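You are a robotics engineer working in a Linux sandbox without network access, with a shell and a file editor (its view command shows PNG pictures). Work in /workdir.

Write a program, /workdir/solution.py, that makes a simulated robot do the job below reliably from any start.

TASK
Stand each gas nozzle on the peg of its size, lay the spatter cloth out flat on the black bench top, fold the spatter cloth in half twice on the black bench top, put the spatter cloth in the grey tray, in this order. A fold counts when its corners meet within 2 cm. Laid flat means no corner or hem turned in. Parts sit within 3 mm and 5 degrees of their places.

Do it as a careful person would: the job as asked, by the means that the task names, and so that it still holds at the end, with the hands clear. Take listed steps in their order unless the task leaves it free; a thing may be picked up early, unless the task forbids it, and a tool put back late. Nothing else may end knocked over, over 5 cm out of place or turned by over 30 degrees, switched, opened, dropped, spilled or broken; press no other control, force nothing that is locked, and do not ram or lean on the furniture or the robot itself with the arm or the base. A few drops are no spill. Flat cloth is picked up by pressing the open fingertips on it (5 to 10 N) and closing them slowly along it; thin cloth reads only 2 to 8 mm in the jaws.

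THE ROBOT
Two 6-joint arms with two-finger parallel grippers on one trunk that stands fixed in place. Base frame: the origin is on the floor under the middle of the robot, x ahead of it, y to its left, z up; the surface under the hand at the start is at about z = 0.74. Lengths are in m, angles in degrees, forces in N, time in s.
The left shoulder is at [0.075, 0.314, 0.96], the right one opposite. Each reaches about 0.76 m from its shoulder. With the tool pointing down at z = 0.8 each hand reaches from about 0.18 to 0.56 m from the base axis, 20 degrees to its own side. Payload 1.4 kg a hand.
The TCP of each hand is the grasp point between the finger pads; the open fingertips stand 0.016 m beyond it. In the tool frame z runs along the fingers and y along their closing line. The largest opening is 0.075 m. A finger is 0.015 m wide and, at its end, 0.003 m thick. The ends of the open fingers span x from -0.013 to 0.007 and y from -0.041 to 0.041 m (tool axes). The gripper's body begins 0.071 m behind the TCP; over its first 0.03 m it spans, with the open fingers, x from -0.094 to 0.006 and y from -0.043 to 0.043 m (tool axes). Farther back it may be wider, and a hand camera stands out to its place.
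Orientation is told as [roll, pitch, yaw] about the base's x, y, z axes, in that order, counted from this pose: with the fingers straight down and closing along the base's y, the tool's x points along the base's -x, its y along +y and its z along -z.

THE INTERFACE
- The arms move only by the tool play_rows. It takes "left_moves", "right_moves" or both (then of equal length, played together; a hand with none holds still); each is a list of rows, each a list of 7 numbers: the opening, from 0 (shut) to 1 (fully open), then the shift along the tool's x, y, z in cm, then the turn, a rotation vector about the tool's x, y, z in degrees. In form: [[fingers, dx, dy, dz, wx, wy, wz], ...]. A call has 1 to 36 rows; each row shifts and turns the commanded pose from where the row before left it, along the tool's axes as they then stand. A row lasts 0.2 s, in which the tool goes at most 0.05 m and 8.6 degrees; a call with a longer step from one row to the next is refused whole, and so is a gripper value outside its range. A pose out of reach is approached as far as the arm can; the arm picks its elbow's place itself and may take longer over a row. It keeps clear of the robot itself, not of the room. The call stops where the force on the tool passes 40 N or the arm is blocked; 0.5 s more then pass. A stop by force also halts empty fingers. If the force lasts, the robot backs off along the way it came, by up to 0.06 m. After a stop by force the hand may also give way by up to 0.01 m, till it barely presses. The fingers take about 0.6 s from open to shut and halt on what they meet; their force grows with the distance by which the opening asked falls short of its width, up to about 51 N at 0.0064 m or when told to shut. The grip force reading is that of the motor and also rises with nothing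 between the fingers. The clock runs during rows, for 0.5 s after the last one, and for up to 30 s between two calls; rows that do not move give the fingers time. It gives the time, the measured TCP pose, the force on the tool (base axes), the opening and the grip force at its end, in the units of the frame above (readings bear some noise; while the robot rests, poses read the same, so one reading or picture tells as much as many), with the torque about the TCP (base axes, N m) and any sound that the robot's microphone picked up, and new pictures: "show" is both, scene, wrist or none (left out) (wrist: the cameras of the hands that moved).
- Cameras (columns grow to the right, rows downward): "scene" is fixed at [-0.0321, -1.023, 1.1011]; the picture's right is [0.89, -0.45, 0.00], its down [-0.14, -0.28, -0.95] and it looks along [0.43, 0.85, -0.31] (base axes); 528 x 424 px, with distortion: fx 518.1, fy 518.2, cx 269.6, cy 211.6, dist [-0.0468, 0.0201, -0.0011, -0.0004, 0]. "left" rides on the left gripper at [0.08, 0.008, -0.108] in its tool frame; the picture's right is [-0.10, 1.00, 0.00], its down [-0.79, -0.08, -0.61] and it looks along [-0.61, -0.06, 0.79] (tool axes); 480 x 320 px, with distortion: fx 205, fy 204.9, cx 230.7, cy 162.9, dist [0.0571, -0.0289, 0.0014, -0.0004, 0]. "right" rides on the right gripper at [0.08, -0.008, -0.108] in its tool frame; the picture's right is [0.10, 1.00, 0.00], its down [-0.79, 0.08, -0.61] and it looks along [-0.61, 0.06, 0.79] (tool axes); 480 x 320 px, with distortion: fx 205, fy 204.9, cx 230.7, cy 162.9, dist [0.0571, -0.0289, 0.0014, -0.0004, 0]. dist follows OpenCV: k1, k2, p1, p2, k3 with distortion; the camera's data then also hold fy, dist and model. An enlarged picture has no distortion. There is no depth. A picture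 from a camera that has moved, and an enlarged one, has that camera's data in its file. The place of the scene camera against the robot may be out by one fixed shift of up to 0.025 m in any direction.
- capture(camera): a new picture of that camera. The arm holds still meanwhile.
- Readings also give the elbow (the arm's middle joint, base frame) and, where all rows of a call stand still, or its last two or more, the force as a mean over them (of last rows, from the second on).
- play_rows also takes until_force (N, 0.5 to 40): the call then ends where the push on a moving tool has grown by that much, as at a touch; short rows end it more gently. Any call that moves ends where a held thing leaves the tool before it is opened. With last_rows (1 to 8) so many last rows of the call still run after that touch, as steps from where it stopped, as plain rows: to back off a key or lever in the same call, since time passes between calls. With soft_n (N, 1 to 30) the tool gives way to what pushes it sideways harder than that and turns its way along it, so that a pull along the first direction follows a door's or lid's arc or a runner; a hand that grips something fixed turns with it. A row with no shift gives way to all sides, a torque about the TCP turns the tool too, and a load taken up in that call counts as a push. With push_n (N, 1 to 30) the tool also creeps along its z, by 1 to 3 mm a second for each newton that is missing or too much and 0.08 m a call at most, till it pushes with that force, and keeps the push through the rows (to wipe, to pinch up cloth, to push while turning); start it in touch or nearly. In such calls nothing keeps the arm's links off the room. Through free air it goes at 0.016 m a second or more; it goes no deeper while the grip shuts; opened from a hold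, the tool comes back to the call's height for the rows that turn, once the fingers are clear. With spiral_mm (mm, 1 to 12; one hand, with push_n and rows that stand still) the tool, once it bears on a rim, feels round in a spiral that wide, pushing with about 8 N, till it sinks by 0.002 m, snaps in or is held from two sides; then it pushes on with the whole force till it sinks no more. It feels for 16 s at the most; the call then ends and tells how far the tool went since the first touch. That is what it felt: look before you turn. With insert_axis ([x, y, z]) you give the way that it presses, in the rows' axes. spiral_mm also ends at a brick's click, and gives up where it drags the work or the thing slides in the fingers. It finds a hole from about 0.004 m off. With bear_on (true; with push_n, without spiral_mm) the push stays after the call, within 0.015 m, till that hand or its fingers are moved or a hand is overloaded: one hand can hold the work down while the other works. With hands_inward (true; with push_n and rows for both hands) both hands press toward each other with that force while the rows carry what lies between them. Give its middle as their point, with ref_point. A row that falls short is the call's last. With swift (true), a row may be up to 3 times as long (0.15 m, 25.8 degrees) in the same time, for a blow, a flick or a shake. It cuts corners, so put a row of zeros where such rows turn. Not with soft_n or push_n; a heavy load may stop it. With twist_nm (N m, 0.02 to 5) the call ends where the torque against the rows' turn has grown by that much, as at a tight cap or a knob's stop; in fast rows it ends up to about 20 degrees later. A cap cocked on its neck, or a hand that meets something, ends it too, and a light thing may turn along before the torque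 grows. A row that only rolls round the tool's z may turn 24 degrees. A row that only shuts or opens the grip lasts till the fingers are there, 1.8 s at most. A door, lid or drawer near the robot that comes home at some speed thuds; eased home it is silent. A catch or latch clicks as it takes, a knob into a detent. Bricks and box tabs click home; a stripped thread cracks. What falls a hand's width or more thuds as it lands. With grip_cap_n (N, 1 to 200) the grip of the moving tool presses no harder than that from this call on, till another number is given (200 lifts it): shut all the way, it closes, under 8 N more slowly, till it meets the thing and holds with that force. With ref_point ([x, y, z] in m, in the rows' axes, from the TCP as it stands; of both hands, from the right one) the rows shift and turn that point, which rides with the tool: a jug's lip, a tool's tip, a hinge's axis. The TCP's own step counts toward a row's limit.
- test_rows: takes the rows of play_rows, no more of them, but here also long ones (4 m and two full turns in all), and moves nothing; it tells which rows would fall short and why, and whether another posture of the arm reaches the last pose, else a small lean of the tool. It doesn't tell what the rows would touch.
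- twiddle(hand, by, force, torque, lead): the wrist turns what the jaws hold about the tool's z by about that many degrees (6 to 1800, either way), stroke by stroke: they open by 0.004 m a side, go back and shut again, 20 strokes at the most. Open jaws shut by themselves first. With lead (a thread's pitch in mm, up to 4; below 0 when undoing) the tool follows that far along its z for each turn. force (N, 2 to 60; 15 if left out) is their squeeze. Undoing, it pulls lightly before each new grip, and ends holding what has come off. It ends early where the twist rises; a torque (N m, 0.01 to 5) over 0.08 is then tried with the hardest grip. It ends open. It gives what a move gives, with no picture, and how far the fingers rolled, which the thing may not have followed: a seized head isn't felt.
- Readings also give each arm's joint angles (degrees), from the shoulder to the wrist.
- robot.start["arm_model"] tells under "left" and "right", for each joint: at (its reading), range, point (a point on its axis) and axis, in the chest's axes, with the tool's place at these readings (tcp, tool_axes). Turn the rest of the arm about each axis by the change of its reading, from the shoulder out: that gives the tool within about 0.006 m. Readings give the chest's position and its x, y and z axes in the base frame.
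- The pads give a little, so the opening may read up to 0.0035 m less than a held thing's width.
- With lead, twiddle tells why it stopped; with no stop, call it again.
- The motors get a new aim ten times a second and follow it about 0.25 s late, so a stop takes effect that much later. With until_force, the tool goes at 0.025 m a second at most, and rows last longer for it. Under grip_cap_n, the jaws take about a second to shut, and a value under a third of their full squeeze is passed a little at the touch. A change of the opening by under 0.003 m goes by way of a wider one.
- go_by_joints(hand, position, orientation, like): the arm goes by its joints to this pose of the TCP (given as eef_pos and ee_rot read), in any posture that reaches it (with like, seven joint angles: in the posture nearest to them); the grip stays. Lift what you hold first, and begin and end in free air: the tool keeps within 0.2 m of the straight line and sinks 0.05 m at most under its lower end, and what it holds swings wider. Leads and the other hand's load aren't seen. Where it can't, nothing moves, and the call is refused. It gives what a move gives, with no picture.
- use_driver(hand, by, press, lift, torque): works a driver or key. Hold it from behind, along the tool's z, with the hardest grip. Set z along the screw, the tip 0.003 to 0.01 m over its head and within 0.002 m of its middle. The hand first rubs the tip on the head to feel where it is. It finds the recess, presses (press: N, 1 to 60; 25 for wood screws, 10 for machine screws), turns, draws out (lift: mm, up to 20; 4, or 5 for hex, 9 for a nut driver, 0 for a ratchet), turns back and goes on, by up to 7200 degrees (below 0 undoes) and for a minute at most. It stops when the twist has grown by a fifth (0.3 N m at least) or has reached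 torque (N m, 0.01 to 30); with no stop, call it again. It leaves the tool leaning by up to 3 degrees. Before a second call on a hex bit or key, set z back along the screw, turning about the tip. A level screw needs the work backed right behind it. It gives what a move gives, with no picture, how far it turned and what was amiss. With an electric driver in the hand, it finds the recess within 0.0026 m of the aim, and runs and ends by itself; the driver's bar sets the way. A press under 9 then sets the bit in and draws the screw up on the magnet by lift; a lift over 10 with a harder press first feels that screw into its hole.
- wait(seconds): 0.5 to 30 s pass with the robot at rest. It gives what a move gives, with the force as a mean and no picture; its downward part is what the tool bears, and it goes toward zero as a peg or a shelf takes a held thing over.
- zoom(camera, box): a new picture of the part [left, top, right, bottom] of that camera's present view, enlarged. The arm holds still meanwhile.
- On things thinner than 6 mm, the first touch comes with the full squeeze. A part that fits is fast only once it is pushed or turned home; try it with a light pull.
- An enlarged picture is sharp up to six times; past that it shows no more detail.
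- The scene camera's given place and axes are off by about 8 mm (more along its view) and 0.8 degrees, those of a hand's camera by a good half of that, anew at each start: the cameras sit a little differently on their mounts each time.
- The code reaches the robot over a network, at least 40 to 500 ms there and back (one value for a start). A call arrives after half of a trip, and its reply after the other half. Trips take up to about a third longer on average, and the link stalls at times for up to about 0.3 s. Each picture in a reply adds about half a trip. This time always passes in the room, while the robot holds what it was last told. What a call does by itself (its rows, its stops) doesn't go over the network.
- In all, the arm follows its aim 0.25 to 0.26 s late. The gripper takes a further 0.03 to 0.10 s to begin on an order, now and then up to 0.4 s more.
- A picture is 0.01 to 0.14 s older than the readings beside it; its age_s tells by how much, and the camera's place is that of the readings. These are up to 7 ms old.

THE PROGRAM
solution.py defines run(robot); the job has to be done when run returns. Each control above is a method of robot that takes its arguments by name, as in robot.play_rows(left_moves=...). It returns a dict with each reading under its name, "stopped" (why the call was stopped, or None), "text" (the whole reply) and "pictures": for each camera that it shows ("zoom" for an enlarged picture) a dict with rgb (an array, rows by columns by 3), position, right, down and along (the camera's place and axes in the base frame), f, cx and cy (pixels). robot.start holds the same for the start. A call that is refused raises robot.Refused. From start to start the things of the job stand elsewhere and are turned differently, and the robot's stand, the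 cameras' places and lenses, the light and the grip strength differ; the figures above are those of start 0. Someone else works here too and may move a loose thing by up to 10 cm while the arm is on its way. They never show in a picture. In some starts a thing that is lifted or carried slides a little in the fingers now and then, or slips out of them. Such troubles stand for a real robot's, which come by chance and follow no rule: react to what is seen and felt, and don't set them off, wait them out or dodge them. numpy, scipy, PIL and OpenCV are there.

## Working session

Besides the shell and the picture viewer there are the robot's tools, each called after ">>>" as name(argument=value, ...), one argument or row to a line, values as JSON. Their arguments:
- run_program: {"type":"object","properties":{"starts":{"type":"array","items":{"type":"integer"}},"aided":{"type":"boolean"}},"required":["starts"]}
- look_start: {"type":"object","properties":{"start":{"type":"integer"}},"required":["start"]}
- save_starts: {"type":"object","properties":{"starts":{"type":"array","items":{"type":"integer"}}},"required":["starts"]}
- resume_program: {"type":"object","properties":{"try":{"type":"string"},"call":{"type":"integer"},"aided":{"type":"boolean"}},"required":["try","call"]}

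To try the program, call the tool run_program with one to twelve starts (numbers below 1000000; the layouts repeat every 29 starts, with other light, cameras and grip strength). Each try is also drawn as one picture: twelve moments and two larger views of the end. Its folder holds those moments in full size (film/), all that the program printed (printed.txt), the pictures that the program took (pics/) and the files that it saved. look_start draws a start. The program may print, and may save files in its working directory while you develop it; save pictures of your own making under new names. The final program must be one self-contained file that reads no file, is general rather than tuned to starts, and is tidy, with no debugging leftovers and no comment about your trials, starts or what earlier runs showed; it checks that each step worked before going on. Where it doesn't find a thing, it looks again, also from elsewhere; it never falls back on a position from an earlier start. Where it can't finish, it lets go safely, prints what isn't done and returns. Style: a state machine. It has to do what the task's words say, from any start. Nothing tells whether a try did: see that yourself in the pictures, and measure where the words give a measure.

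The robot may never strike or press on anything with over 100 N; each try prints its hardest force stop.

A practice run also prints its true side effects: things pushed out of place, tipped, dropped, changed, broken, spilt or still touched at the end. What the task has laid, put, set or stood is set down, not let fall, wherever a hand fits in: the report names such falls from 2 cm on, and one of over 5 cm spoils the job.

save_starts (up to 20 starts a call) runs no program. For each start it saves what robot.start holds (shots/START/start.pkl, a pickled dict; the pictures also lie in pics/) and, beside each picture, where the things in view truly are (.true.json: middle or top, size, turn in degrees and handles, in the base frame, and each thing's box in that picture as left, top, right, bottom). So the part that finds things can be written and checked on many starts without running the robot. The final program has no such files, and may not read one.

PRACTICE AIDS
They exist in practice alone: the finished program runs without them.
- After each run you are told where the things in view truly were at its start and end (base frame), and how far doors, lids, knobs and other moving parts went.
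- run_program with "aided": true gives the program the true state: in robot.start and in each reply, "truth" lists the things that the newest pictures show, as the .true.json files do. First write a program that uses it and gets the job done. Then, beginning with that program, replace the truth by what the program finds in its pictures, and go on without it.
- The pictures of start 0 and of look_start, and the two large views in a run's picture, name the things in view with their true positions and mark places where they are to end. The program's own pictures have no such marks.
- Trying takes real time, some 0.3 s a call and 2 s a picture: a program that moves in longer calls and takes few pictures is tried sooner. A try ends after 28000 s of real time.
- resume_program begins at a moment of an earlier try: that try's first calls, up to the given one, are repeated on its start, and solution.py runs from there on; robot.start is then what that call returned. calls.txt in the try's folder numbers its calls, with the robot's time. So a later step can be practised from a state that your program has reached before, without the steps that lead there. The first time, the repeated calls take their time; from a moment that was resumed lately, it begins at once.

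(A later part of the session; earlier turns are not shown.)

View /workdir/view/a.png

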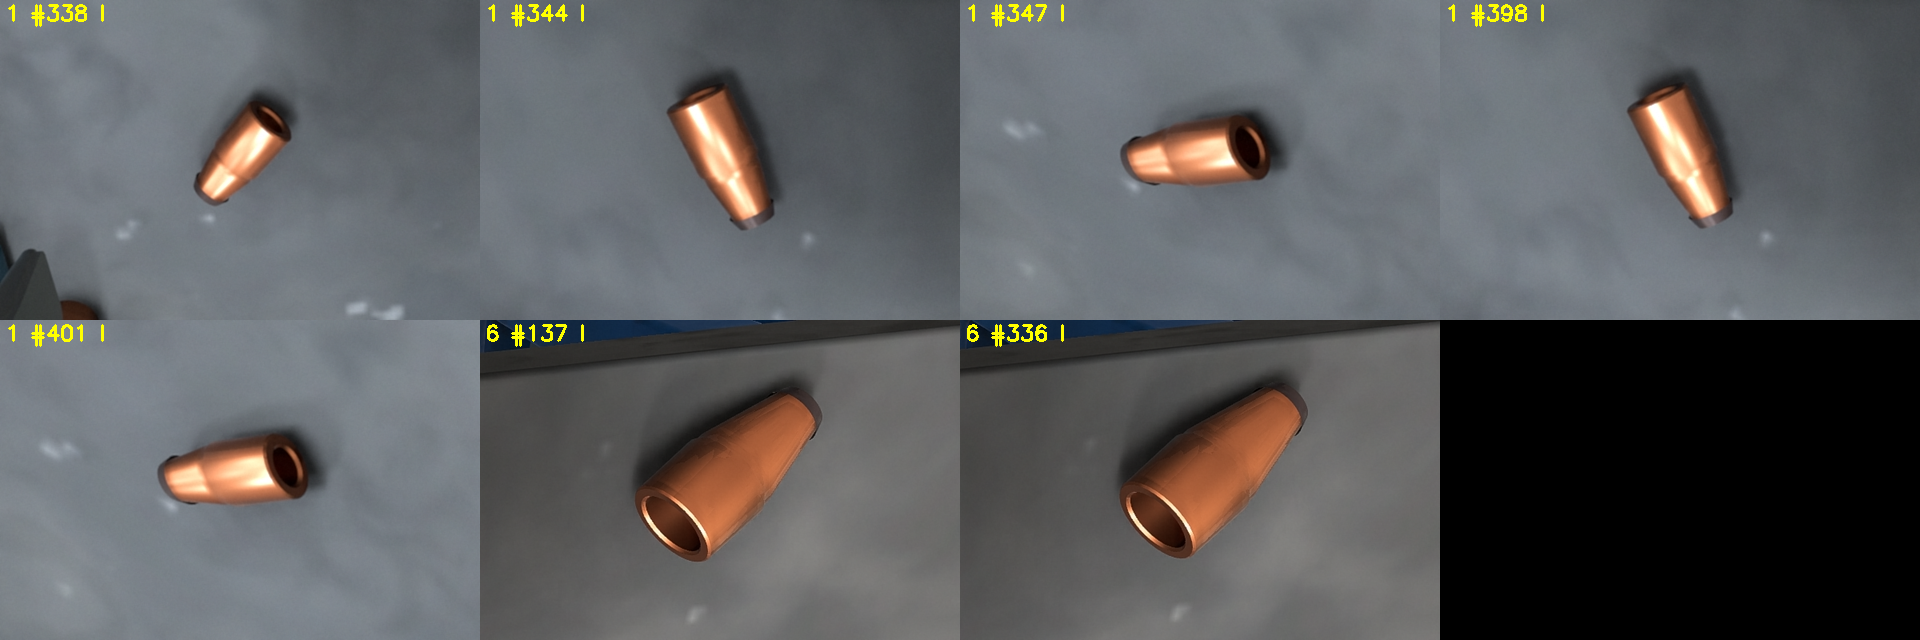

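```bash
cd /workdir; wc -l src/*.py; cat src/10_head.py src/20_vision.py
```

```text
   110 src/10_head.py
   395 src/20_vision.py
   258 src/25_cloth.py
   361 src/30_arm.py
   153 src/40_hands.py
    73 src/50_survey.py
   363 src/60_nozzles.py
   579 src/70_cloth.py
   156 src/90_job.py
  2448 total
"""Stand the gas nozzles on their pegs, lay the spatter cloth flat, fold it twice
and put it in the grey tray.

Everything is found with the hand cameras. The bolted peg strip serves as the
target that tells how far each hand really lies from its readings. The job is a
state machine (class Job); each state checks its result and names the next one.
"""
import collections
import copy
import itertools

import cv2
import numpy as np
from scipy.ndimage import map_coordinates
from scipy.spatial.transform import Rotation

BENCH = 0.74
FLOOR = BENCH - 0.0025  # the bench top for cameras set by the strip, which stands a little above it
STAND = (0.165, 0.85)  # the front edge of the robot's own table: x, z
UP = np.array([0.0, 0.0, 1.0])
FULL_OPENING = 0.075
TIP = 0.016  # how far the fingertips stand beyond the TCP

PLATE = np.array([0.351, 0.0727, 0.011])  # length, width, thickness of the peg strip
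PEG_HEIGHT = 0.015
SIZES = (10, 13, 16, 19, 22, 25)
PEG_X = {size: (i - 2.5) * 0.053 - 0.0028 for i, size in enumerate(SIZES)}

LONG, SHORT = 0.44, 0.35  # the sides of the cloth
TRAY_SIDE, TRAY_HEIGHT = 0.28, 0.035


class Trouble(Exception):
    """A step did not work; the state machine decides what to try next."""


# ---------------------------------------------------------------- geometry

def turn(vector):
    return cv2.Rodrigues(np.asarray(vector, float))[0]


def turn_vector(matrix):
    return Rotation.from_matrix(matrix).as_rotvec()


def from_angles(roll, pitch, yaw):
    matrix = Rotation.from_euler('xyz', [roll, pitch, yaw], degrees=True).as_matrix()
    return matrix @ np.diag([-1.0, 1.0, -1.0])


def pointing(yaw, tilt=0.0):
    """Tool axes with a level closing line and the fingers tilted forward."""
    return from_angles(0.0, -tilt, yaw)


def length(vector):
    return float(np.linalg.norm(vector))


def unit(vector):
    return np.asarray(vector, float) / (length(vector) + 1e-12)


def at(point, z):
    return np.array([point[0], point[1], z], float)


def heading(vector):
    return float(np.degrees(np.arctan2(vector[1], vector[0])))


def direction(degrees):
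    return np.array([np.cos(np.radians(degrees)), np.sin(np.radians(degrees))])


def across(vector):
    return np.array([-vector[1], vector[0]])


def wrapped(degrees, period=360.0):
    return (degrees + period / 2) % period - period / 2


def ring(radius, z, x=0.0, count=32):
    angles = np.linspace(0, 2 * np.pi, count, endpoint=False)
    return np.c_[x + radius * np.cos(angles), radius * np.sin(angles), np.full(count, z)]


def rectangle(middle, yaw, along, wide):
    """Its corners, anticlockwise from the left one at the back end."""
    ahead, left = direction(yaw) * along / 2, across(direction(yaw)) * wide / 2
    return np.asarray(middle[:2]) + np.array([left - ahead, -left - ahead, ahead - left, ahead + left])


def round_trip(corners, count=30):
    """Points all along the sides of a polygon."""
    return np.linspace(corners, np.roll(corners, -1, axis=0), count, endpoint=False).reshape(-1, 2)


def mirrored(point, origin, way):
    offset = point - origin
    return origin + 2 * (offset @ way) * way - offset


def lever(offset):
    """Maps a small shift and turn about a point to one about a point at this offset."""
    matrix = np.eye(6)
    matrix[:3, 3:] = np.cross(np.eye(3), offset).T
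    return matrix


# ---------------------------------------------------------------- pictures

class View:
    """An undistorted picture with the place (p) and axes (R) of its camera."""

    def __init__(self, picture):
        self.f = float(picture['f'])
        self.centre = np.array([picture['cx'], picture['cy']], float)
        self.p = np.array(picture['position'], float)
        axes = np.array([picture['right'], picture['down'], picture['along']]).T
        self.R = Rotation.from_matrix(axes).as_matrix()
        self.rgb = np.ascontiguousarray(picture['rgb'])
        self.size = np.array(self.rgb.shape[1::-1])
        if 'dist' in picture:
            ideal = np.array([[self.f, 0, self.centre[0]], [0, self.f, self.centre[1]], [0, 0, 1]])
            real = ideal.copy()
            real[1, 1] = picture.get('fy', self.f)
            maps = cv2.initUndistortRectifyMap(real, np.array(picture['dist'], float), None, ideal,
                                               tuple(self.size), cv2.CV_32FC1)
            self.rgb = cv2.remap(self.rgb, *maps, cv2.INTER_CUBIC, borderMode=cv2.BORDER_REPLICATE)
        red, green, blue = cv2.split(cv2.GaussianBlur(self.rgb.astype(np.float32), (0, 0), 0.8))
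        warmth = (red - blue) / (red + blue + 20)
        self.light = np.log(red + green + blue + 30)
        grey = (np.abs(warmth) < 0.2) & (self.light < 6.1)
        self.warmth = warmth - (np.median(warmth[grey]) if grey.sum() > 2000 else 0.0)
        self.redness = (red - green) / (red + green + 20)
        self.hidden = np.zeros(self.light.shape, np.uint8)

    def local(self, points):
        return (np.atleast_2d(points) - self.p) @ self.R

    def flatten(self, local):
        return self.f * local[:, :2] / np.maximum(local[:, 2:], 1e-3) + self.centre

    def pixels(self, points):
        return self.flatten(self.local(points))

    def on_plane(self, pixels, z):
        pixels = np.atleast_2d(pixels)
        rays = np.c_[(pixels - self.centre) / self.f, np.ones(len(pixels))] @ self.R.T
        return self.p + rays * (z - self.p[2]) / np.minimum(rays[:, 2:], -1e-3)

    def shows(self, points, margin=2):
        pixels = self.pixels(points)
        inside = ((pixels >= margin) & (pixels < self.size - 1 - margin)).all(1)
        cells = pixels[inside].round().astype(int)
        inside[inside] = self.hidden[cells[:, 1], cells[:, 0]] == 0
        return inside

    def hide(self, body):
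        """Marks what a convex body covers."""
        ahead = body[self.local(body)[:, 2] > 0.005]
        if len(ahead) > 2:
            pixels = np.clip(self.pixels(ahead), -20000, 20000).round().astype(np.int32)
            cv2.fillConvexPoly(self.hidden, cv2.convexHull(pixels), 1)

    def pale(self):
        """How much lighter than the bench top each pixel is, and which ones have no colour."""
        plain = (np.abs(self.warmth) < 0.07) & (self.hidden == 0)
        bench = np.percentile(self.light[plain], 35) if plain.any() else np.inf
        return self.light - bench, plain

    def from_above(self, image, grid, z):
        """The image on a level plane, and where on that plane it is really seen."""
        points = grid.points(z)
        pixels = self.pixels(points).astype(np.float32).reshape(*grid.shape, 2)
        return (cv2.remap(image, pixels, None, cv2.INTER_LINEAR),
                self.shows(points).reshape(grid.shape))


class Grid:
    """A map of the bench: rows run along x, columns along y."""

    def __init__(self, low, high, step):
        self.low, self.step = np.array(low[:2], float), step
        self.shape = tuple(np.ceil((np.array(high[:2]) - self.low) / step).astype(int))

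    def points(self, z):
        cells = np.indices(self.shape).reshape(2, -1).T
        return np.c_[self.place(cells), np.full(len(cells), z)]

    def place(self, cells):
        return self.low + np.asarray(cells) * self.step

    def cell(self, places):
        return (np.asarray(places)[..., :2] - self.low) / self.step


def best_box(view, votes, grid, z, size, yaws):
    """Match, place and yaw of the level rectangle with the most votes inside and least around."""
    votes, seen = view.from_above(votes.astype(np.float32), grid, z)
    reach = int((length(size[:2]) / 2 + 0.03) / grid.step)
    offsets = np.stack(np.mgrid[-reach:reach + 1, -reach:reach + 1], -1) * grid.step
    matches = []
    for yaw in yaws:
        beyond = np.maximum(np.abs(offsets @ direction(yaw)) - size[0] / 2,
                            np.abs(offsets @ across(direction(yaw))) - size[1] / 2)
        inside, rim = beyond < 0, (beyond >= 0) & (beyond < 0.02)
        kernel = (inside / inside.sum() - rim / rim.sum()).astype(np.float32)
        match = cv2.filter2D(votes * seen, -1, kernel, borderType=cv2.BORDER_CONSTANT)
        matches.append((match.max(), grid.place(np.unravel_index(match.argmax(), grid.shape)), yaw))
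    return max(matches, key=lambda found: found[0])


def outline(view, vertices, R, t, gap):
    """Points along the outline of a convex body, with their outward normals in the picture."""
    local = vertices @ R.T + t
    ahead = local[:, 2] > 0.03
    if ahead.sum() < 3:
        return np.zeros((0, 3)), np.zeros((0, 2))
    vertices, local = vertices[ahead], local[ahead]
    pixels = view.flatten(local)
    first = cv2.convexHull(pixels.astype(np.float32), returnPoints=False).ravel()
    second = np.roll(first, -1)
    sides = pixels[second] - pixels[first]
    lengths = np.linalg.norm(sides, axis=1) + 1e-9
    ends = np.r_[0, np.cumsum(lengths)]
    along = np.arange(0, ends[-1], gap)
    side = np.searchsorted(ends, along, 'right') - 1
    share = (along - ends[side]) / lengths[side]
    near, far = local[first[side], 2], local[second[side], 2]
    share = (share * near / (share * near + (1 - share) * far))[:, None]
    points = vertices[first[side]] * (1 - share) + vertices[second[side]] * share
    return points, sides[side][:, ::-1] * [1, -1] / lengths[side, None]


def seek_edges(image, pixels, normals, reach, least):
    """The steepest fall of the image along each normal, and whether it is a real edge."""
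    steps = np.arange(-reach - 1, reach + 1.01, 0.5)
    line = pixels[:, None] + steps[None, :, None] * normals[:, None]
    values = map_coordinates(image, [line[..., 1], line[..., 0]], order=1, mode='nearest')
    fall = -2 * np.gradient(values, axis=1)
    best = np.argmax(fall[:, 2:-2] * (1 - 0.3 * (steps[2:-2] / reach) ** 2), axis=1) + 2
    before, peak, after = (fall[np.arange(len(best)), best + k] for k in (-1, 0, 1))
    fine = np.clip((before - after) / (2 * (before - 2 * peak + after) - 1e-9), -1, 1)
    return pixels + (steps[best] + fine / 2)[:, None] * normals, peak > least


def robust_steps(misfit, x, sigma, scale):
    """Gauss-Newton steps with a prior at zero; also gives the information in the data."""
    for _ in range(2):
        errors = misfit(x)
        slopes = np.array([(misfit(x + 1e-5 * e) - errors) / 1e-5 for e in np.eye(len(x))])
        weighted = slopes / (scale ** 2 + errors ** 2) / 8
        information = weighted @ slopes.T
        x = x - np.linalg.solve(information + np.diag(sigma ** -2.0),
                                weighted @ errors + x / sigma ** 2)
    return x, information


class Fit:
    """Pulls a model onto the edges of a picture.

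    parts: (vertices, image, least edge, gap in pixels, top of the usable outline) each;
    placing(x) gives the model's turn and shift in the camera's axes.
    """

    def __init__(self, view, parts, placing, sigma, reaches, x=None):
        sigma = np.array(sigma, float)
        self.x = np.zeros(len(sigma)) if x is None else x
        self.information = np.zeros((len(sigma),) * 2)
        self.hits, self.share = 0, 0.0
        for reach in reaches:
            R, t = placing(self.x)
            found = [self.edges(view, part, R, t, reach) for part in parts]
            points, normals, edges, real = (np.concatenate(column) for column in zip(*found))
            if real.sum() < 6:
                return

            def misfit(x, use=real):
                R, t = placing(x)
                return ((view.flatten(points[use] @ R.T + t) - edges[use]) * normals[use]).sum(1)

            self.x, self.information = robust_steps(misfit, self.x, sigma, max(0.5, reach / 5))
        errors = np.abs(misfit(self.x, slice(None)))
        close = real & (errors < 0.7 + view.f / 1200)
        self.hits, self.share = int(close.sum()), float(close.mean())

    @staticmethod
    def edges(view, part, R, t, reach):
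        vertices, image, least, gap, top = part
        points, normals = outline(view, vertices, R, t, gap)
        local = points @ R.T + t
        keep = view.shows(local @ view.R.T + view.p) & (points[:, 2] <= top)
        if not keep.any():
            return np.zeros((0, 3)), np.zeros((0, 2)), np.zeros((0, 2)), np.zeros(0, bool)
        edges, real = seek_edges(image, view.flatten(local[keep]), normals[keep], reach, least)
        return points[keep], normals[keep], edges, real


# ---------------------------------------------------------------- the fingers in the picture

def finger_outline(opening):
    """Points on the outline of both fingertips and the way it runs there (tool axes)."""
    corners = np.array([[0.0065, 0.0063, -0.008], [0.0065, 0.0023, 0.014], [0.0065, 0, 0.014],
                        [-0.005, 0, 0.014], [-0.0248, 0, -0.011]]) + [0, opening / 2, 0]
    points, ways = [], []
    for side in (-1, 1):
        chain = corners * [1, side, 1]
        for start, end, count in zip(chain, chain[1:], (10, 3, 5, 8)):
            points += [start + (k + 0.5) / count * (end - start) for k in range(count)]
            ways += [(end - start) * side] * count
    return np.array(points), np.array(ways)


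def finger_shift(view, light, R, t, opening):
    """How far the fingers lie from where the camera's nominal mount would put them."""
    points, ways = finger_outline(opening)

    def pixels(points):
        return view.flatten(points @ R.T + t)

    runs = pixels(points + 0.01 * ways) - pixels(points)
    normals = runs[:, ::-1] * [-1, 1] / np.linalg.norm(runs, axis=1)[:, None]
    down, right = np.gradient(light)
    trials = np.mgrid[-14:15, -14:15, -14:15:2].reshape(3, -1).T / 1000
    cells = pixels((points + trials[:, None]).reshape(-1, 3)).round().astype(int)
    columns, rows = cells.reshape(len(trials), -1, 2).transpose(2, 0, 1)
    rise = right[rows, columns] * normals[:, 0] + down[rows, columns] * normals[:, 1]
    shift = trials[np.clip(rise, -0.05, 0.12).sum(1).argmax()]
    for _ in range(3):
        edges, real = seek_edges(-light, pixels(points + shift), normals, 2, 0.02)

        def misfit(x):
            return ((pixels(points + x) - edges) * normals).sum(1)[real]

        shift, _ = robust_steps(misfit, shift, np.full(3, 0.005), 0.2)
    return shift, (np.abs(misfit(shift)) < 0.6).sum() / len(points)


def gripper_bodies(opening):
    """Convex pieces that cover the fingers and the gripper's body (tool axes)."""
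    lower = np.array([[0.007, 0, 0.016], [0.007, 0.003, 0.016], [-0.007, 0, 0.016],
                      [0.007, 0.008, -0.012], [-0.028, 0, -0.012], [-0.028, 0.004, -0.012]])
    upper = np.array([[0.008, 0, -0.06], [0.008, 0.029, -0.06], [-0.075, 0, -0.06],
                      [-0.075, 0.012, -0.06], [0.006, 0.022, -0.08], [-0.09, 0, -0.075]])
    pieces = [lower, np.vstack([lower[3:], [[0.007, 0, -0.012]], upper])]
    body = np.array([[x, y, z] for x in (-0.094, 0.008) for y in (-0.05, 0.05)
                     for z in (-0.068, -0.1)])
    return [(piece + [0, opening / 2, 0]) * [1, side, 1]
            for piece in pieces for side in (-1, 1)] + [body]


def gripper_points(opening):
    """Points all through the fingers, the gripper's body and its camera (tool axes)."""
    camera = np.array([[x, y, z] for x in (0.03, 0.105) for y in (-0.03, 0.03)
                       for z in (-0.09, -0.135)])
    return np.vstack([np.linspace(body[:, None], body[None], 7).reshape(-1, 3)
                      for body in gripper_bodies(opening) + [camera]])


# ---------------------------------------------------------------- the peg strip

PLATE_BODY = np.array([[x, y, z] for x in np.linspace(-PLATE[0] / 2, PLATE[0] / 2, 36)
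                       for y in (-PLATE[1] / 2, PLATE[1] / 2) for z in (0, PLATE[2])])
PEG_HEADS = [np.vstack([ring(size / 2000 - 0.00035, PLATE[2] + PEG_HEIGHT - 0.0019, x),
                        ring(size / 2000 - 0.00125, PLATE[2] + PEG_HEIGHT, x)])
             for size, x in PEG_X.items()]


class Strip:
    """Where the peg strip lies; its own x runs from the smallest peg to the largest."""

    def __init__(self, x, y, yaw):
        self.pose = np.array([x, y, yaw])
        self.p, self.R = np.array([x, y, BENCH]), turn(UP * yaw)

    def point(self, x, y=0.0, z=0.0):
        return self.p + self.R @ [x, y, z]

    def seat(self, size):
        return self.point(PEG_X[size], 0.0, PLATE[2])

    def space(self):
        """Points round the strip with the nozzles on it."""
        return np.array([self.point(x, y * wide, z) for x in np.linspace(-0.16, 0.16, 17)
                         for y in (-1, 1) for wide, z in ((0.022, PLATE[2]), (0.014, 0.06))])

    def covers(self, point, margin=0.0):
        return bool((np.abs((point - self.p) @ self.R)[:2] < PLATE[:2] / 2 + margin).all())

    def fit(self, view, sigma, reaches, x=None):
        """Fits the correction of the camera's pose that puts the strip on its picture."""
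        view = copy.copy(view)
        brown = cv2.dilate((view.warmth > 0.22).astype(np.uint8), np.ones((7, 7)))
        view.hidden = view.hidden | brown
        parts = [(PLATE_BODY, -view.warmth, 0.012, 8, 1.0)]
        parts += [(head, view.warmth, 0.012, 3, 1.0) for head in PEG_HEADS]

        def placing(x):
            back = (turn(x[3:]) @ view.R).T
            return back @ self.R, back @ (self.p - view.p - x[:3])

        return Fit(view, parts, placing, np.repeat(sigma, 3), reaches, x)

    def search(self, view, sigma):
        """Like fit, for a camera whose pose may be degrees out."""
        starts = [np.r_[0, 0, 0, x, y, 0] * sigma[1] for x in (-1, 0, 1) for y in (-1, 0, 1)]
        fits = [self.fit(view, sigma, (14, 9, 6, 4, 2), x) for x in starts]
        return max(fits, key=lambda fit: fit.hits)


def spot_strip(view):
    """A rough place of the strip: the best match of a blue bar in the view from above."""
    grid = Grid(view.p[:2] - 0.55, view.p[:2] + 0.55, 0.005)
    blue = (view.warmth < -0.06) & (view.redness < -0.04) & (view.light > 5.0)
    votes = blue - 0.3 * (np.abs(view.warmth) < 0.06)
    match, place, yaw = best_box(view, votes, grid, BENCH + PLATE[2], PLATE, range(-90, 90, 6))
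    return Strip(*place, np.radians(yaw)) if match > 0.3 else None


# ---------------------------------------------------------------- nozzles

def nozzle_radius(size):
    return size / 2000 + 0.0035


def nozzle_height(size):
    return 0.024 + 0.0009 * size


def nozzle_rings(size):
    """Foot, shoulder, neck and mouth of a nozzle, and the bore in its mouth."""
    radius, height = nozzle_radius(size), nozzle_height(size)
    neck = 0.48 * radius + 0.0015
    body = np.vstack([ring(radius - 0.0004, 0.0), ring(radius, 0.39 * height),
                      ring(neck, height - 0.003), ring(neck - 0.0009, height)])
    return body, ring(0.342 * radius, height)


class Nozzle:
    """A nozzle as fitted to a picture: the middle of its foot (p) and its axis."""

    def __init__(self, view, size, p, axis, sigma, reaches):
        body, bore = nozzle_rings(size)
        parts = [(body, view.warmth, 0.02, 2.5, nozzle_height(size) - 0.0035)]
        if unit(view.p - p) @ axis > 0.25:
            parts.append((bore, -view.light, 0.06, 2.5, 1.0))
        axes = Rotation.align_vectors([axis], [UP])[0].as_matrix()
        middle = UP * nozzle_height(size) / 2
        centre = p + axes @ middle

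        def placing(x):
            R = turn(x[3:]) @ axes
            return view.R.T @ R, view.R.T @ (centre + x[:3] - R @ middle - view.p)

        fit = Fit(view, parts, placing, sigma, reaches)
        self.size, self.axis = size, turn(fit.x[3:]) @ axis
        self.centre = centre + fit.x[:3]
        self.p = self.centre - self.axis * middle[2]
        self.share, self.worth = fit.share, fit.hits * fit.share
        self.fits = fit.share > 0.55 and fit.hits > 25
        self.upright = self.axis[2] > 0.7


def brown_spots(view):
    """Places where something of a nozzle's colour and bulk is seen."""
    brown = (view.warmth > 0.12) & (view.redness > 0.06) & (view.hidden == 0)
    brown = cv2.morphologyEx(brown.astype(np.uint8), cv2.MORPH_OPEN, np.ones((3, 3)))
    count, labels, boxes, middles = cv2.connectedComponentsWithStats(brown)
    spots = []
    for k in range(1, count):
        place = view.on_plane(middles[k], BENCH + 0.015)[0]
        area = boxes[k, 4] * (view.local(place)[0, 2] / view.f) ** 2
        if length(place - view.p) < 0.55 and 0.00006 < area < 0.0035:
            if np.median(view.light[labels == k]) < 5.9:
                spots.append(place)
    return spots


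def nozzle_reaches(view, place):
    reach = np.clip(0.007 * view.f / length(place - view.p), 4, 30)
    return reach, reach * 0.6, max(2.5, reach * 0.3), 2.5


def standing_nozzle(view, place, z, sizes=SIZES):
    """The best fit of an upright nozzle near this place."""
    sigma = [0.01, 0.01, 0.001, 0.005, 0.005, 0.005]
    return max((Nozzle(view, size, at(place, z), UP, sigma, nozzle_reaches(view, place))
                for size in sizes), key=lambda nozzle: nozzle.worth)


def lying_nozzle(view, place, z):
    """The best fit of a nozzle that lies on its side near this place."""
    def fit(size, axis):
        centre = view.on_plane(view.pixels(place), z + nozzle_radius(size))[0]
        return Nozzle(view, size, centre - axis * nozzle_height(size) / 2, axis,
                      [0.006, 0.006, 0.001, 0.03, 0.03, 0.3], nozzle_reaches(view, place))

    rough = sorted((fit(size, at(direction(yaw), 0)) for size in (13, 22) for yaw in range(0, 360, 30)),
                   key=lambda nozzle: -nozzle.worth)
    return max((fit(size, unit(at(nozzle.axis, 0))) for nozzle in rough[:3] for size in SIZES),
               key=lambda nozzle: nozzle.worth)
```

```bash
cd /workdir; cat src/60_nozzles.py src/90_job.py
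```

```text
# ---------------------------------------------------------------- standing the nozzles

def upright_grasp(size, foot, R):
    """The TCP that holds the round foot of an upright nozzle just behind the fingertips."""
    height = nozzle_height(size) / 4 + 0.0025 + 0.005 * length(R[:2, 2])
    return foot + UP * height - R[:, 2] * (TIP - 0.006)


def lying_grasp(nozzle, forward, tilt):
    """The pose that holds a lying nozzle across its foot; the hand faces the foot or, with -1, the mouth."""
    R = pointing(heading(-forward * nozzle.axis), tilt)
    middle = nozzle.p + nozzle.axis * 0.36 * nozzle_height(nozzle.size)
    p = middle - R[:, 2] * (TIP - 0.005)
    lowest = p[2] + R[2, 2] * TIP - 0.007 * abs(R[2, 0])
    return p + UP * max(0.0, middle[2] - nozzle_radius(nozzle.size) + 0.0045 - lowest), R


def nozzle_opening(size, room):
    return 2 * (nozzle_radius(size) + room)


class NozzleWork:
    """Finds the nozzles and stands them on their pegs with one hand."""

    # along and across the strip, the hand's yaw
    LOOKS = [(-0.09, 0.15, 0), (0.07, 0.17, 60), (0.04, 0.15, -60), (-0.16, 0.26, 45),
             (0.0, 0.33, 60), (0.0, -0.08, -50), (-0.2, 0.02, 0), (0.14, 0.0, 0), (-0.05, 0.0, 80),
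             (-0.05, 0.0, -80), (-0.14, -0.16, -40), (0.15, 0.35, 30), (-0.1, 0.45, 70)]
    HOVER = 0.075
    ROOMY = 0.008

    def __init__(self, arm, strip, room):
        self.arm, self.strip, self.room = arm, strip, room
        self.loose, self.seated = {}, set()
        self.clearance = self.origin = None

    # ---- looking

    def look(self, around=None, margin=0.0):
        """A picture in which the nozzles on their pegs are covered."""
        view = self.arm.look(around, margin)
        for size in self.seated:
            view.hide(nozzle_rings(size)[0] * [1.3, 1.3, 1.1] + self.strip.seat(size))
        return view

    def search(self):
        """Looks round until every nozzle is accounted for."""
        self.loose = {}
        for x, y, yaw in self.LOOKS:
            if len(self.loose) + len(self.seated) == len(SIZES):
                break
            pose = self.arm.viewpoint(self.strip.point(x, y), 0.3, yaw)
            if pose is None:
                continue
            self.arm.travel(*pose, grip=1.0)
            view = self.look()
            self.room.add(view)
            self.clearance = self.room.clearances(low_things=False)
            for spot in brown_spots(view):
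                known = any(length((spot - other.centre)[:2]) < 0.02 for other in self.loose.values())
                if not known and self.clearance([spot])[0] > -0.01:
                    self.enter(self.identify(spot))

    def enter(self, nozzle):
        if nozzle is None or nozzle.size in self.seated:
            return
        if nozzle.upright and length(nozzle.p - self.strip.seat(nozzle.size)) < 0.007:
            self.seated.add(nozzle.size)
            self.loose.pop(nozzle.size, None)
        else:
            self.loose[nozzle.size] = nozzle

    def identify(self, place, margin=0.04, finders=(standing_nozzle, lying_nozzle)):
        """The nozzle that an enlarged picture shows near this place, or None."""
        view = self.look([at(place, BENCH + 0.02)], margin)
        spots = [spot for spot in brown_spots(view) if length((spot - place)[:2]) < 0.025]
        if not spots:
            return None
        spot = min(spots, key=lambda spot: length((spot - place)[:2]))
        floor = BENCH + PLATE[2] if self.strip.covers(spot) else FLOOR
        nozzle = max((find(view, spot, floor) for find in finders), key=lambda nozzle: nozzle.worth)
        return nozzle if nozzle.fits else None

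    # ---- planning

    def gap(self, size, p, R, room):
        """How clear of everything but this nozzle and its peg the open gripper stays at a pose."""
        body = gripper_points(nozzle_opening(size, room))
        points = body @ R.T + p
        heights = points[:, 2] - BENCH
        gaps = [0.012, (self.clearance(points) + 0.2 * heights).min() - 0.01,
                heights[body[:, 2] < -0.05].min(),
                np.maximum(points[:, 0] - STAND[0], points[:, 2] - STAND[1]).min() + 0.008]
        if not self.strip.covers(p + R[:, 2] * 0.01):
            beside = np.abs((points - self.strip.p) @ self.strip.R) - PLATE * [0.5, 0.5, 1]
            gaps.append(beside.max(1).min())
        rods = [(other.p, other.axis, nozzle_radius(other.size), nozzle_height(other.size))
                for other in self.loose.values() if other.size != size]
        rods += [(self.strip.seat(other), UP, nozzle_radius(other), nozzle_height(other))
                 if other in self.seated else (self.strip.seat(other), UP, other / 2000, PEG_HEIGHT)
                 for other in SIZES if other != size]
        for foot, axis, radius, height in rods:
            along = (points - foot) @ axis
            beside = np.linalg.norm(np.cross(points - foot, axis), axis=1) - radius
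            gaps.append(np.max([beside, along - height, -along], axis=0).min())
        return min(gaps)

    def way_out(self, R):
        """The way in which the hand comes and goes; leant back, it has to follow its fingers."""
        return UP if R[2, 0] <= 0 else -R[:, 2]

    def reaches(self, p, R):
        return self.arm.reaches(p, R) and self.arm.reaches(p + self.way_out(R) * self.HOVER, R)

    def best_yaw(self, size, foot, tilt, room, liked):
        """The yaw that keeps the hand clearest of other things there, with that clearance."""
        outward, options = heading(foot - self.arm.chain.shoulder), []
        for yaw in outward + np.arange(-100, 101, 10):
            R = pointing(yaw, tilt)
            gap = self.gap(size, upright_grasp(size, foot, R), R, room)
            options.append((gap - abs(yaw - liked) * 3e-5, yaw))
        for gap, yaw in sorted(options, reverse=True):
            R = pointing(yaw, tilt)
            if self.reaches(upright_grasp(size, foot, R), R):
                return gap, yaw
        return -np.inf, outward

    def plan(self, nozzle):
        """The worth of the best way to move an upright nozzle, and the hand's axes at both ends."""
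        seat, plans = self.strip.seat(nozzle.size), [(-np.inf, None, None)]
        for tilt in (0, 10, 20, 28, 35, 41, 46, 49):
            put_gap, put_yaw = self.best_yaw(nozzle.size, seat, tilt, 0.005, 0)
            if put_gap > -np.inf:
                gap, yaw = self.best_yaw(nozzle.size, nozzle.p, tilt, 0.008, put_yaw)
                plans.append((min(gap, put_gap, self.ROOMY), pointing(yaw, tilt), pointing(put_yaw, tilt)))
                if plans[-1][0] >= self.ROOMY:
                    break
        return max(plans, key=lambda plan: plan[0])

    def choose(self):
        """The largest upright nozzle that can be taken freely, else the one with the most room."""
        options = [(-np.inf, None, None, None)]
        for size in sorted(self.loose, reverse=True):
            if self.loose[size].upright:
                options.append((*self.plan(self.loose[size]), self.loose[size]))
                if options[-1][0] >= self.ROOMY:
                    break
        return max(options, key=lambda option: option[0])

    def lying_grasps(self, nozzle):
        """The gap, the hand's facing and its tilt for each grasp in reach."""
        grasps = []
        for forward, tilt in itertools.product((1, -1), (-38, -32, -20, 0, 15, 28, 36, 41, 45)):
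            pose = lying_grasp(nozzle, forward, tilt)
            if self.reaches(*pose):
                grasps.append((self.gap(nozzle.size, *pose, 0.006), forward, tilt))
        return grasps

    def settings(self, nozzle, grasp, tilt):
        """Free poses with this tilt that set the held nozzle down, each with the nozzle as it then is."""
        foot, axis = grasp[1].T @ (nozzle.p - grasp[0]), grasp[1].T @ nozzle.axis
        places = [self.strip.point(x, y) for x in (-0.04, 0.02, -0.1, 0.08) for y in (0.14, 0.2, 0.1)]
        others = [other.centre for other in self.loose.values() if other.size != nozzle.size]
        for place, yaw in itertools.product(places, (0, 60, -60, 90, -90, 30, -30)):
            R, moved = pointing(yaw, tilt), copy.copy(nozzle)
            moved.axis = R @ axis
            moved.p = at(place, FLOOR + nozzle_radius(nozzle.size) * length(moved.axis[:2]))
            p = moved.p - R @ foot
            if (all(length((other - place)[:2]) > 0.06 for other in others)
                    and self.gap(nozzle.size, p, R, 0.008) > 0.004 and self.reaches(p, R)):
                yield (p, R), moved

    def righting(self, nozzle):
        """A grasp from which one turn of the hand stands the lying nozzle up, and that pose."""
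        grasps = [grasp[1:] for grasp in self.lying_grasps(nozzle) if grasp[0] > 0.002]
        for swing, (forward, tilt) in itertools.product((84, 78, 73), grasps):
            if -38 <= tilt - forward * swing <= 46:
                grasp = lying_grasp(nozzle, forward, tilt)
                for pose, _ in self.settings(nozzle, grasp, tilt - forward * swing):
                    return forward, tilt, pose
        return None

    def shifting(self, nozzle):
        """A grasp and a pose that lay the nozzle down where it can be stood up."""
        for gap, forward, tilt in sorted(self.lying_grasps(nozzle), reverse=True):
            if gap > -0.006:
                for pose, moved in self.settings(nozzle, lying_grasp(nozzle, forward, tilt), tilt):
                    if self.righting(moved):
                        return forward, tilt, pose
        return None

    # ---- handling

    def take(self, nozzle, grasp, room):
        """Picks the nozzle up at the pose grasp(nozzle); gives its foot and axis in the tool's axes."""
        arm, size = self.arm, nozzle.size
        finders = [standing_nozzle if nozzle.upright else lying_nozzle]
        p, R = grasp(nozzle)
        way = self.way_out(R)
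        arm.travel(p + way * self.HOVER, R, nozzle_opening(size, room) / FULL_OPENING, height=0.84)
        for height in (0.033, 0.003):
            nozzle = self.identify(nozzle.centre, 0.03, finders)
            if nozzle is None or nozzle.size != size or length(turn_vector(R.T @ grasp(nozzle)[1])) > 0.5:
                raise Trouble(f'the {size} mm nozzle is not where it was')
            p, R = grasp(nozzle)
            arm.move(p + way * height, R, step=0.012, tries=1)
        arm.move(p, R, step=0.005, within=0.002)
        self.origin = p, R = arm.pose()
        arm.set_grip(0.0)
        if abs(arm.width - 2 * nozzle_radius(size) + 0.0014) > 0.003:
            self.release()
            raise Trouble(f'the {size} mm nozzle is not in the fingers')
        del self.loose[size]
        arm.move(p + way * self.HOVER, R, step=0.02, tries=1)
        return R.T @ (nozzle.p - p) * [1, 0, 1], unit(R.T @ nozzle.axis * [1, 0, 1])

    def holds(self):
        return self.arm.grip == 0 and self.arm.width > 0.008

    def check_hold(self):
        if not self.holds():
            raise Trouble('the nozzle has slipped out')

    def creep(self, shift):
        self.arm.play([[0.0, *(self.arm.reading()[1].T @ shift * 100), 0, 0, 0]])

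    def release(self):
        arm = self.arm
        p, R = arm.pose()
        width = max(arm.width, 0.02)
        arm.play([[(width + more) / FULL_OPENING, *STILL] for more in (0.005, 0.012, 0.012)])
        arm.move(p + self.way_out(R) * 0.065, R, step=0.015, tries=1)

    def set_down(self, p, R):
        """Lowers the held nozzle till the bench bears it, and lets go."""
        arm = self.arm
        arm.travel(p + UP * 0.05, R, height=0.85)
        arm.move(p + UP * 0.012, R, step=0.012, within=0.004, tries=2)
        start = arm.pose()[0][2]
        for count in range(1, 11):
            self.creep(at(0.5 * (p - arm.pose()[0]), -0.002))
            if arm.pose()[0][2] - start + 0.002 * count > 0.005:
                break
        self.release()

    def put_down(self):
        """Takes a nozzle that the hand still holds back to where it was, and lifts the hand clear."""
        if self.holds():
            self.set_down(*self.origin)
        p, R = self.arm.pose()
        if p[2] < 0.82:
            self.arm.move(at(p, 0.84), R, step=0.02, tries=1)

    def aim(self, size, foot, axis):
        """The pose that seats the held nozzle, from pictures of the peg and of the fingers."""
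        view = self.arm.look()
        fit = self.strip.fit(view, (0.002, 0.008), (6, 4, 3, 2))
        change = fit.x if fit.share > 0.4 and fit.hits > 30 else np.zeros(6)
        back = turn(change[3:]).T
        top = view.p + back @ (self.strip.seat(size) + UP * PEG_HEIGHT - view.p - change[:3])
        p, R = view.tool_p, view.tool_R
        view = self.arm.look([p + R @ (foot + axis * 0.015)], 0.028)
        held = max((Nozzle(view, size, p + R @ foot, R @ axis, [shift, shift, 0.003, swing, swing, 0.001],
                           (20, 12, 7, 4, 2.5)) for shift, swing in ((0.001, 0.03), (0.003, 0.15))),
                   key=lambda held: held.worth * (1.0 if held.axis @ R @ axis > 0.998 else 0.85))
        if held.share > 0.45:
            foot, axis = R.T @ (held.p - p), R.T @ held.axis
        R = turn(np.cross(R @ axis, back @ UP)) @ R
        return top - UP * PEG_HEIGHT - R @ foot, R

    def line_up(self, top, R):
        """Brings the nozzle just over the peg's head; the soft joints need many small steps."""
        self.arm.move(top + UP * 0.01, R, step=0.004, tries=1)
        for _ in range(12):
            gap = top - self.arm.pose()[0]
            sink = np.clip(gap[2] + 0.0035, -0.002, 0.001)
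            if length(gap[:2]) < 0.0007 and sink > -0.001:
                break
            self.creep(at(np.clip(0.55 * gap, -0.002, 0.002), sink))

    def feel_round(self, top, yaw):
        """Slides the nozzle about on the peg's head till it drops."""
        arm, level = self.arm, self.arm.pose()[0][2]
        offsets = [direction(yaw + angle) * radius for radius, step in ((0.0015, 60), (0.003, 30))
                   for angle in range(180, 540, step)]
        for offset in offsets:
            for attempt in range(3):
                gap, force = (top - arm.pose()[0])[:2] + offset, arm.value('ft_force')[2]
                if attempt and length(gap) < 0.0006:
                    break
                self.creep(at(np.clip(0.7 * gap, -0.0015, 0.0015), -0.001 * (force < 3) + 0.0007 * (force > 7)))
                if arm.pose()[0][2] < level - 0.003 or not self.holds():
                    return

    def insert(self, home, R):
        """Lowers the nozzle over the peg; tells whether it went home."""
        arm, top = self.arm, home + UP * PEG_HEIGHT
        self.line_up(top, R)
        self.check_hold()
        start = arm.pose()[0][2]
        for count in range(1, 13):
            self.creep(at(0.5 * (top - arm.pose()[0]), -0.0015))
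            if arm.pose()[0][2] < top[2] - 0.007:
                break
            if arm.pose()[0][2] - start + 0.0015 * count > 0.004:
                self.feel_round(top, heading(-R[:, 0]))
                break
        for _ in range(8):
            level = arm.pose()[0][2]
            self.creep(-UP * 0.003)
            if arm.value('ft_force')[2] > 8 and level - arm.pose()[0][2] < 0.001:
                break
        self.check_hold()
        return arm.pose()[0][2] - home[2] < 0.006

    def sits(self, size, place):
        """Whether an enlarged picture shows this nozzle down on its peg."""
        nozzle = standing_nozzle(self.look([place + UP * 0.02], 0.035), place, place[2], [size])
        return nozzle.fits and length(nozzle.p - place) < 0.006

    def seat(self, nozzle, take_R, put_R):
        arm, size = self.arm, nozzle.size
        foot, axis = self.take(nozzle, lambda seen: (upright_grasp(size, seen.p, take_R), take_R), 0.008)
        home, R = self.strip.seat(size) - put_R @ foot, put_R
        self.check_hold()
        arm.travel(home + UP * 0.065, R, height=0.84)
        for ahead in (0.0, -0.002, 0.002):
            self.check_hold()
            arm.move(home + UP * (PEG_HEIGHT + 0.018), R, step=0.012, within=0.004, tries=2)
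            self.check_hold()
            home, R = self.aim(size, foot, axis)
            if self.insert(home + at(direction(heading(-R[:, 0])) * ahead, 0), R):
                break
        else:
            raise Trouble(f'the {size} mm nozzle does not go on its peg')
        p, R = arm.pose()
        self.release()
        if not self.sits(size, at(p + R @ foot, self.strip.seat(size)[2])):
            raise Trouble(f'the {size} mm nozzle is not seen on its peg')
        self.seated.add(size)

    def stand_up(self, nozzle):
        """Stands a lying nozzle on the bench, or else lays it where that can be done."""
        plan = self.righting(nozzle) or self.shifting(nozzle)
        if plan is None:
            raise Trouble(f'the {nozzle.size} mm nozzle lies out of reach')
        forward, tilt, (p, R) = plan
        foot, _ = self.take(nozzle, lambda seen: lying_grasp(seen, forward, tilt), 0.006)
        self.check_hold()
        self.set_down(p, R)
        self.enter(self.identify(p + R @ foot))

    def move_one(self):
        worth, take_R, put_R, nozzle = self.choose()
        lying = [other for other in self.loose.values() if not other.upright]
        if lying and worth < 0.003:
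            self.stand_up(max(lying, key=lambda other: max(self.lying_grasps(other), default=(-1,))))
        elif worth > -0.01:
            self.seat(nozzle, take_R, put_R)
        else:
            raise Trouble('no nozzle can be taken')


# ---------------------------------------------------------------- the job

class Job:
    """The state machine. A state does one step or check and gives the next state."""

    STEPS = ('stand the nozzles on their pegs', 'lay the cloth flat', 'fold the cloth once',
             'fold the cloth twice', 'put the cloth in the tray')

    def __init__(self, robot):
        link = Link(robot)
        self.left, self.right = Arm(link, 'left'), Arm(link, 'right')
        self.troubles = (Trouble, robot.Refused)
        self.nozzles = self.cloth = self.outline = self.corners = self.place = None
        self.done = 0  # of the steps
        # how often a state may be entered, and the state that follows trouble in it
        self.rules = {
            self.survey: (3, self.survey),
            self.find_nozzles: (12, self.find_nozzles),
            self.move_nozzle: (20, self.find_nozzles),
            self.find_tray: (2, self.find_tray),
            self.check_flat: (14, self.check_flat),
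            self.lay_flat: (12, self.check_flat),
            self.fold_first: (5, self.check_flat),
            self.check_halved: (12, self.check_halved),
            self.unfold: (3, self.check_flat),
            self.turn_lengthways: (5, self.check_halved),
            self.fold_second: (4, self.check_halved),
            self.wipe: (4, self.check_quartered),
            self.check_quartered: (12, self.check_quartered),
            self.turn_to_tray: (3, self.check_quartered),
            self.put_in_tray: (3, self.check_quartered),
            self.check_tray: (3, self.check_tray),
        }

    def run(self, state):
        visits = collections.Counter()
        while state is not None and visits[state] < self.rules[state][0]:
            visits[state] += 1
            try:
                state = state()
            except self.troubles as trouble:
                print(f'{state.__name__}: {trouble}')
                self.free_hands()
                state = self.rules[state][1]
        self.free_hands()
        for arm in (self.left, self.right):
            arm.park()
        if self.done < len(self.STEPS):
            print('Not done:', '; '.join(self.STEPS[self.done:]))

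    def free_hands(self):
        work = self.cloth or self.nozzles
        if work is not None:
            work.put_down()

    # ---- the nozzles

    def survey(self):
        survey = Survey(self.left, self.right)
        if not survey.make():
            raise Trouble('the peg strip is not seen well enough')
        self.right.park()
        self.nozzles = NozzleWork(self.left, survey.strip, Room(survey.strip))
        return self.find_nozzles

    def find_nozzles(self):
        self.nozzles.search()
        if len(self.nozzles.seated) == len(SIZES):
            self.done = 1
            return self.find_tray
        if not self.nozzles.loose:
            raise Trouble('a nozzle is not to be seen')
        return self.move_nozzle

    def move_nozzle(self):
        self.nozzles.move_one()
        return self.move_nozzle if self.nozzles.loose else self.find_nozzles

    # ---- the cloth

    def find_tray(self):
        self.left.park()
        self.cloth = ClothWork(self.left, self.right, self.nozzles.room)
        self.cloth.find_tray()
        return self.check_flat

    def check_flat(self):
        self.outline = self.cloth.overview()
        self.corners = self.outline.corners()
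        self.done = 2 if self.cloth.is_flat(self.corners) else 1
        return self.fold_first if self.done == 2 else self.lay_flat

    def lay_flat(self):
        self.cloth.lay_flat(self.outline)
        return self.check_flat

    def fold_first(self):
        self.cloth.fold_first(self.corners)
        return self.check_halved

    def check_halved(self):
        self.outline = self.cloth.overview()
        yaw = self.outline.lengthways(-45)
        self.corners = self.outline.corners(yaw)
        if not self.cloth.is_halved(self.corners, 2.0 if self.done == 3 else 1.0):
            return self.unfold
        self.done = 3
        return self.turn_lengthways if yaw < -45 else self.fold_second

    def unfold(self):
        self.cloth.lay_flat(self.outline, across(direction(middle_and_yaw(self.corners)[1])))
        return self.check_flat

    def turn_lengthways(self):
        self.cloth.turn_lengthways(self.corners)
        return self.check_halved

    def fold_second(self):
        self.place = self.cloth.fold_second(self.corners)
        return self.wipe

    def look_at_packet(self):
        outline = self.cloth.packet(self.place)
        self.corners = outline.corners(outline.lengthways(40))
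        self.place = middle_and_yaw(self.corners)[0]

    def wipe(self):
        self.look_at_packet()
        self.cloth.wipe(self.corners)
        return self.check_quartered

    def check_quartered(self):
        self.look_at_packet()
        if self.done < 4 and not self.cloth.is_quartered(self.corners, 1.5):
            return self.wipe
        self.done = 4
        return self.put_in_tray if self.cloth.faces_tray(self.corners) else self.turn_to_tray

    def turn_to_tray(self):
        self.place = self.cloth.turn_to_tray(self.corners)
        return self.check_quartered

    def put_in_tray(self):
        self.cloth.put_in_tray(self.corners)
        return self.check_tray

    def check_tray(self):
        if self.cloth.is_in_tray():
            self.done = 5


def run(robot):
    job = Job(robot)
    job.run(job.survey)
```

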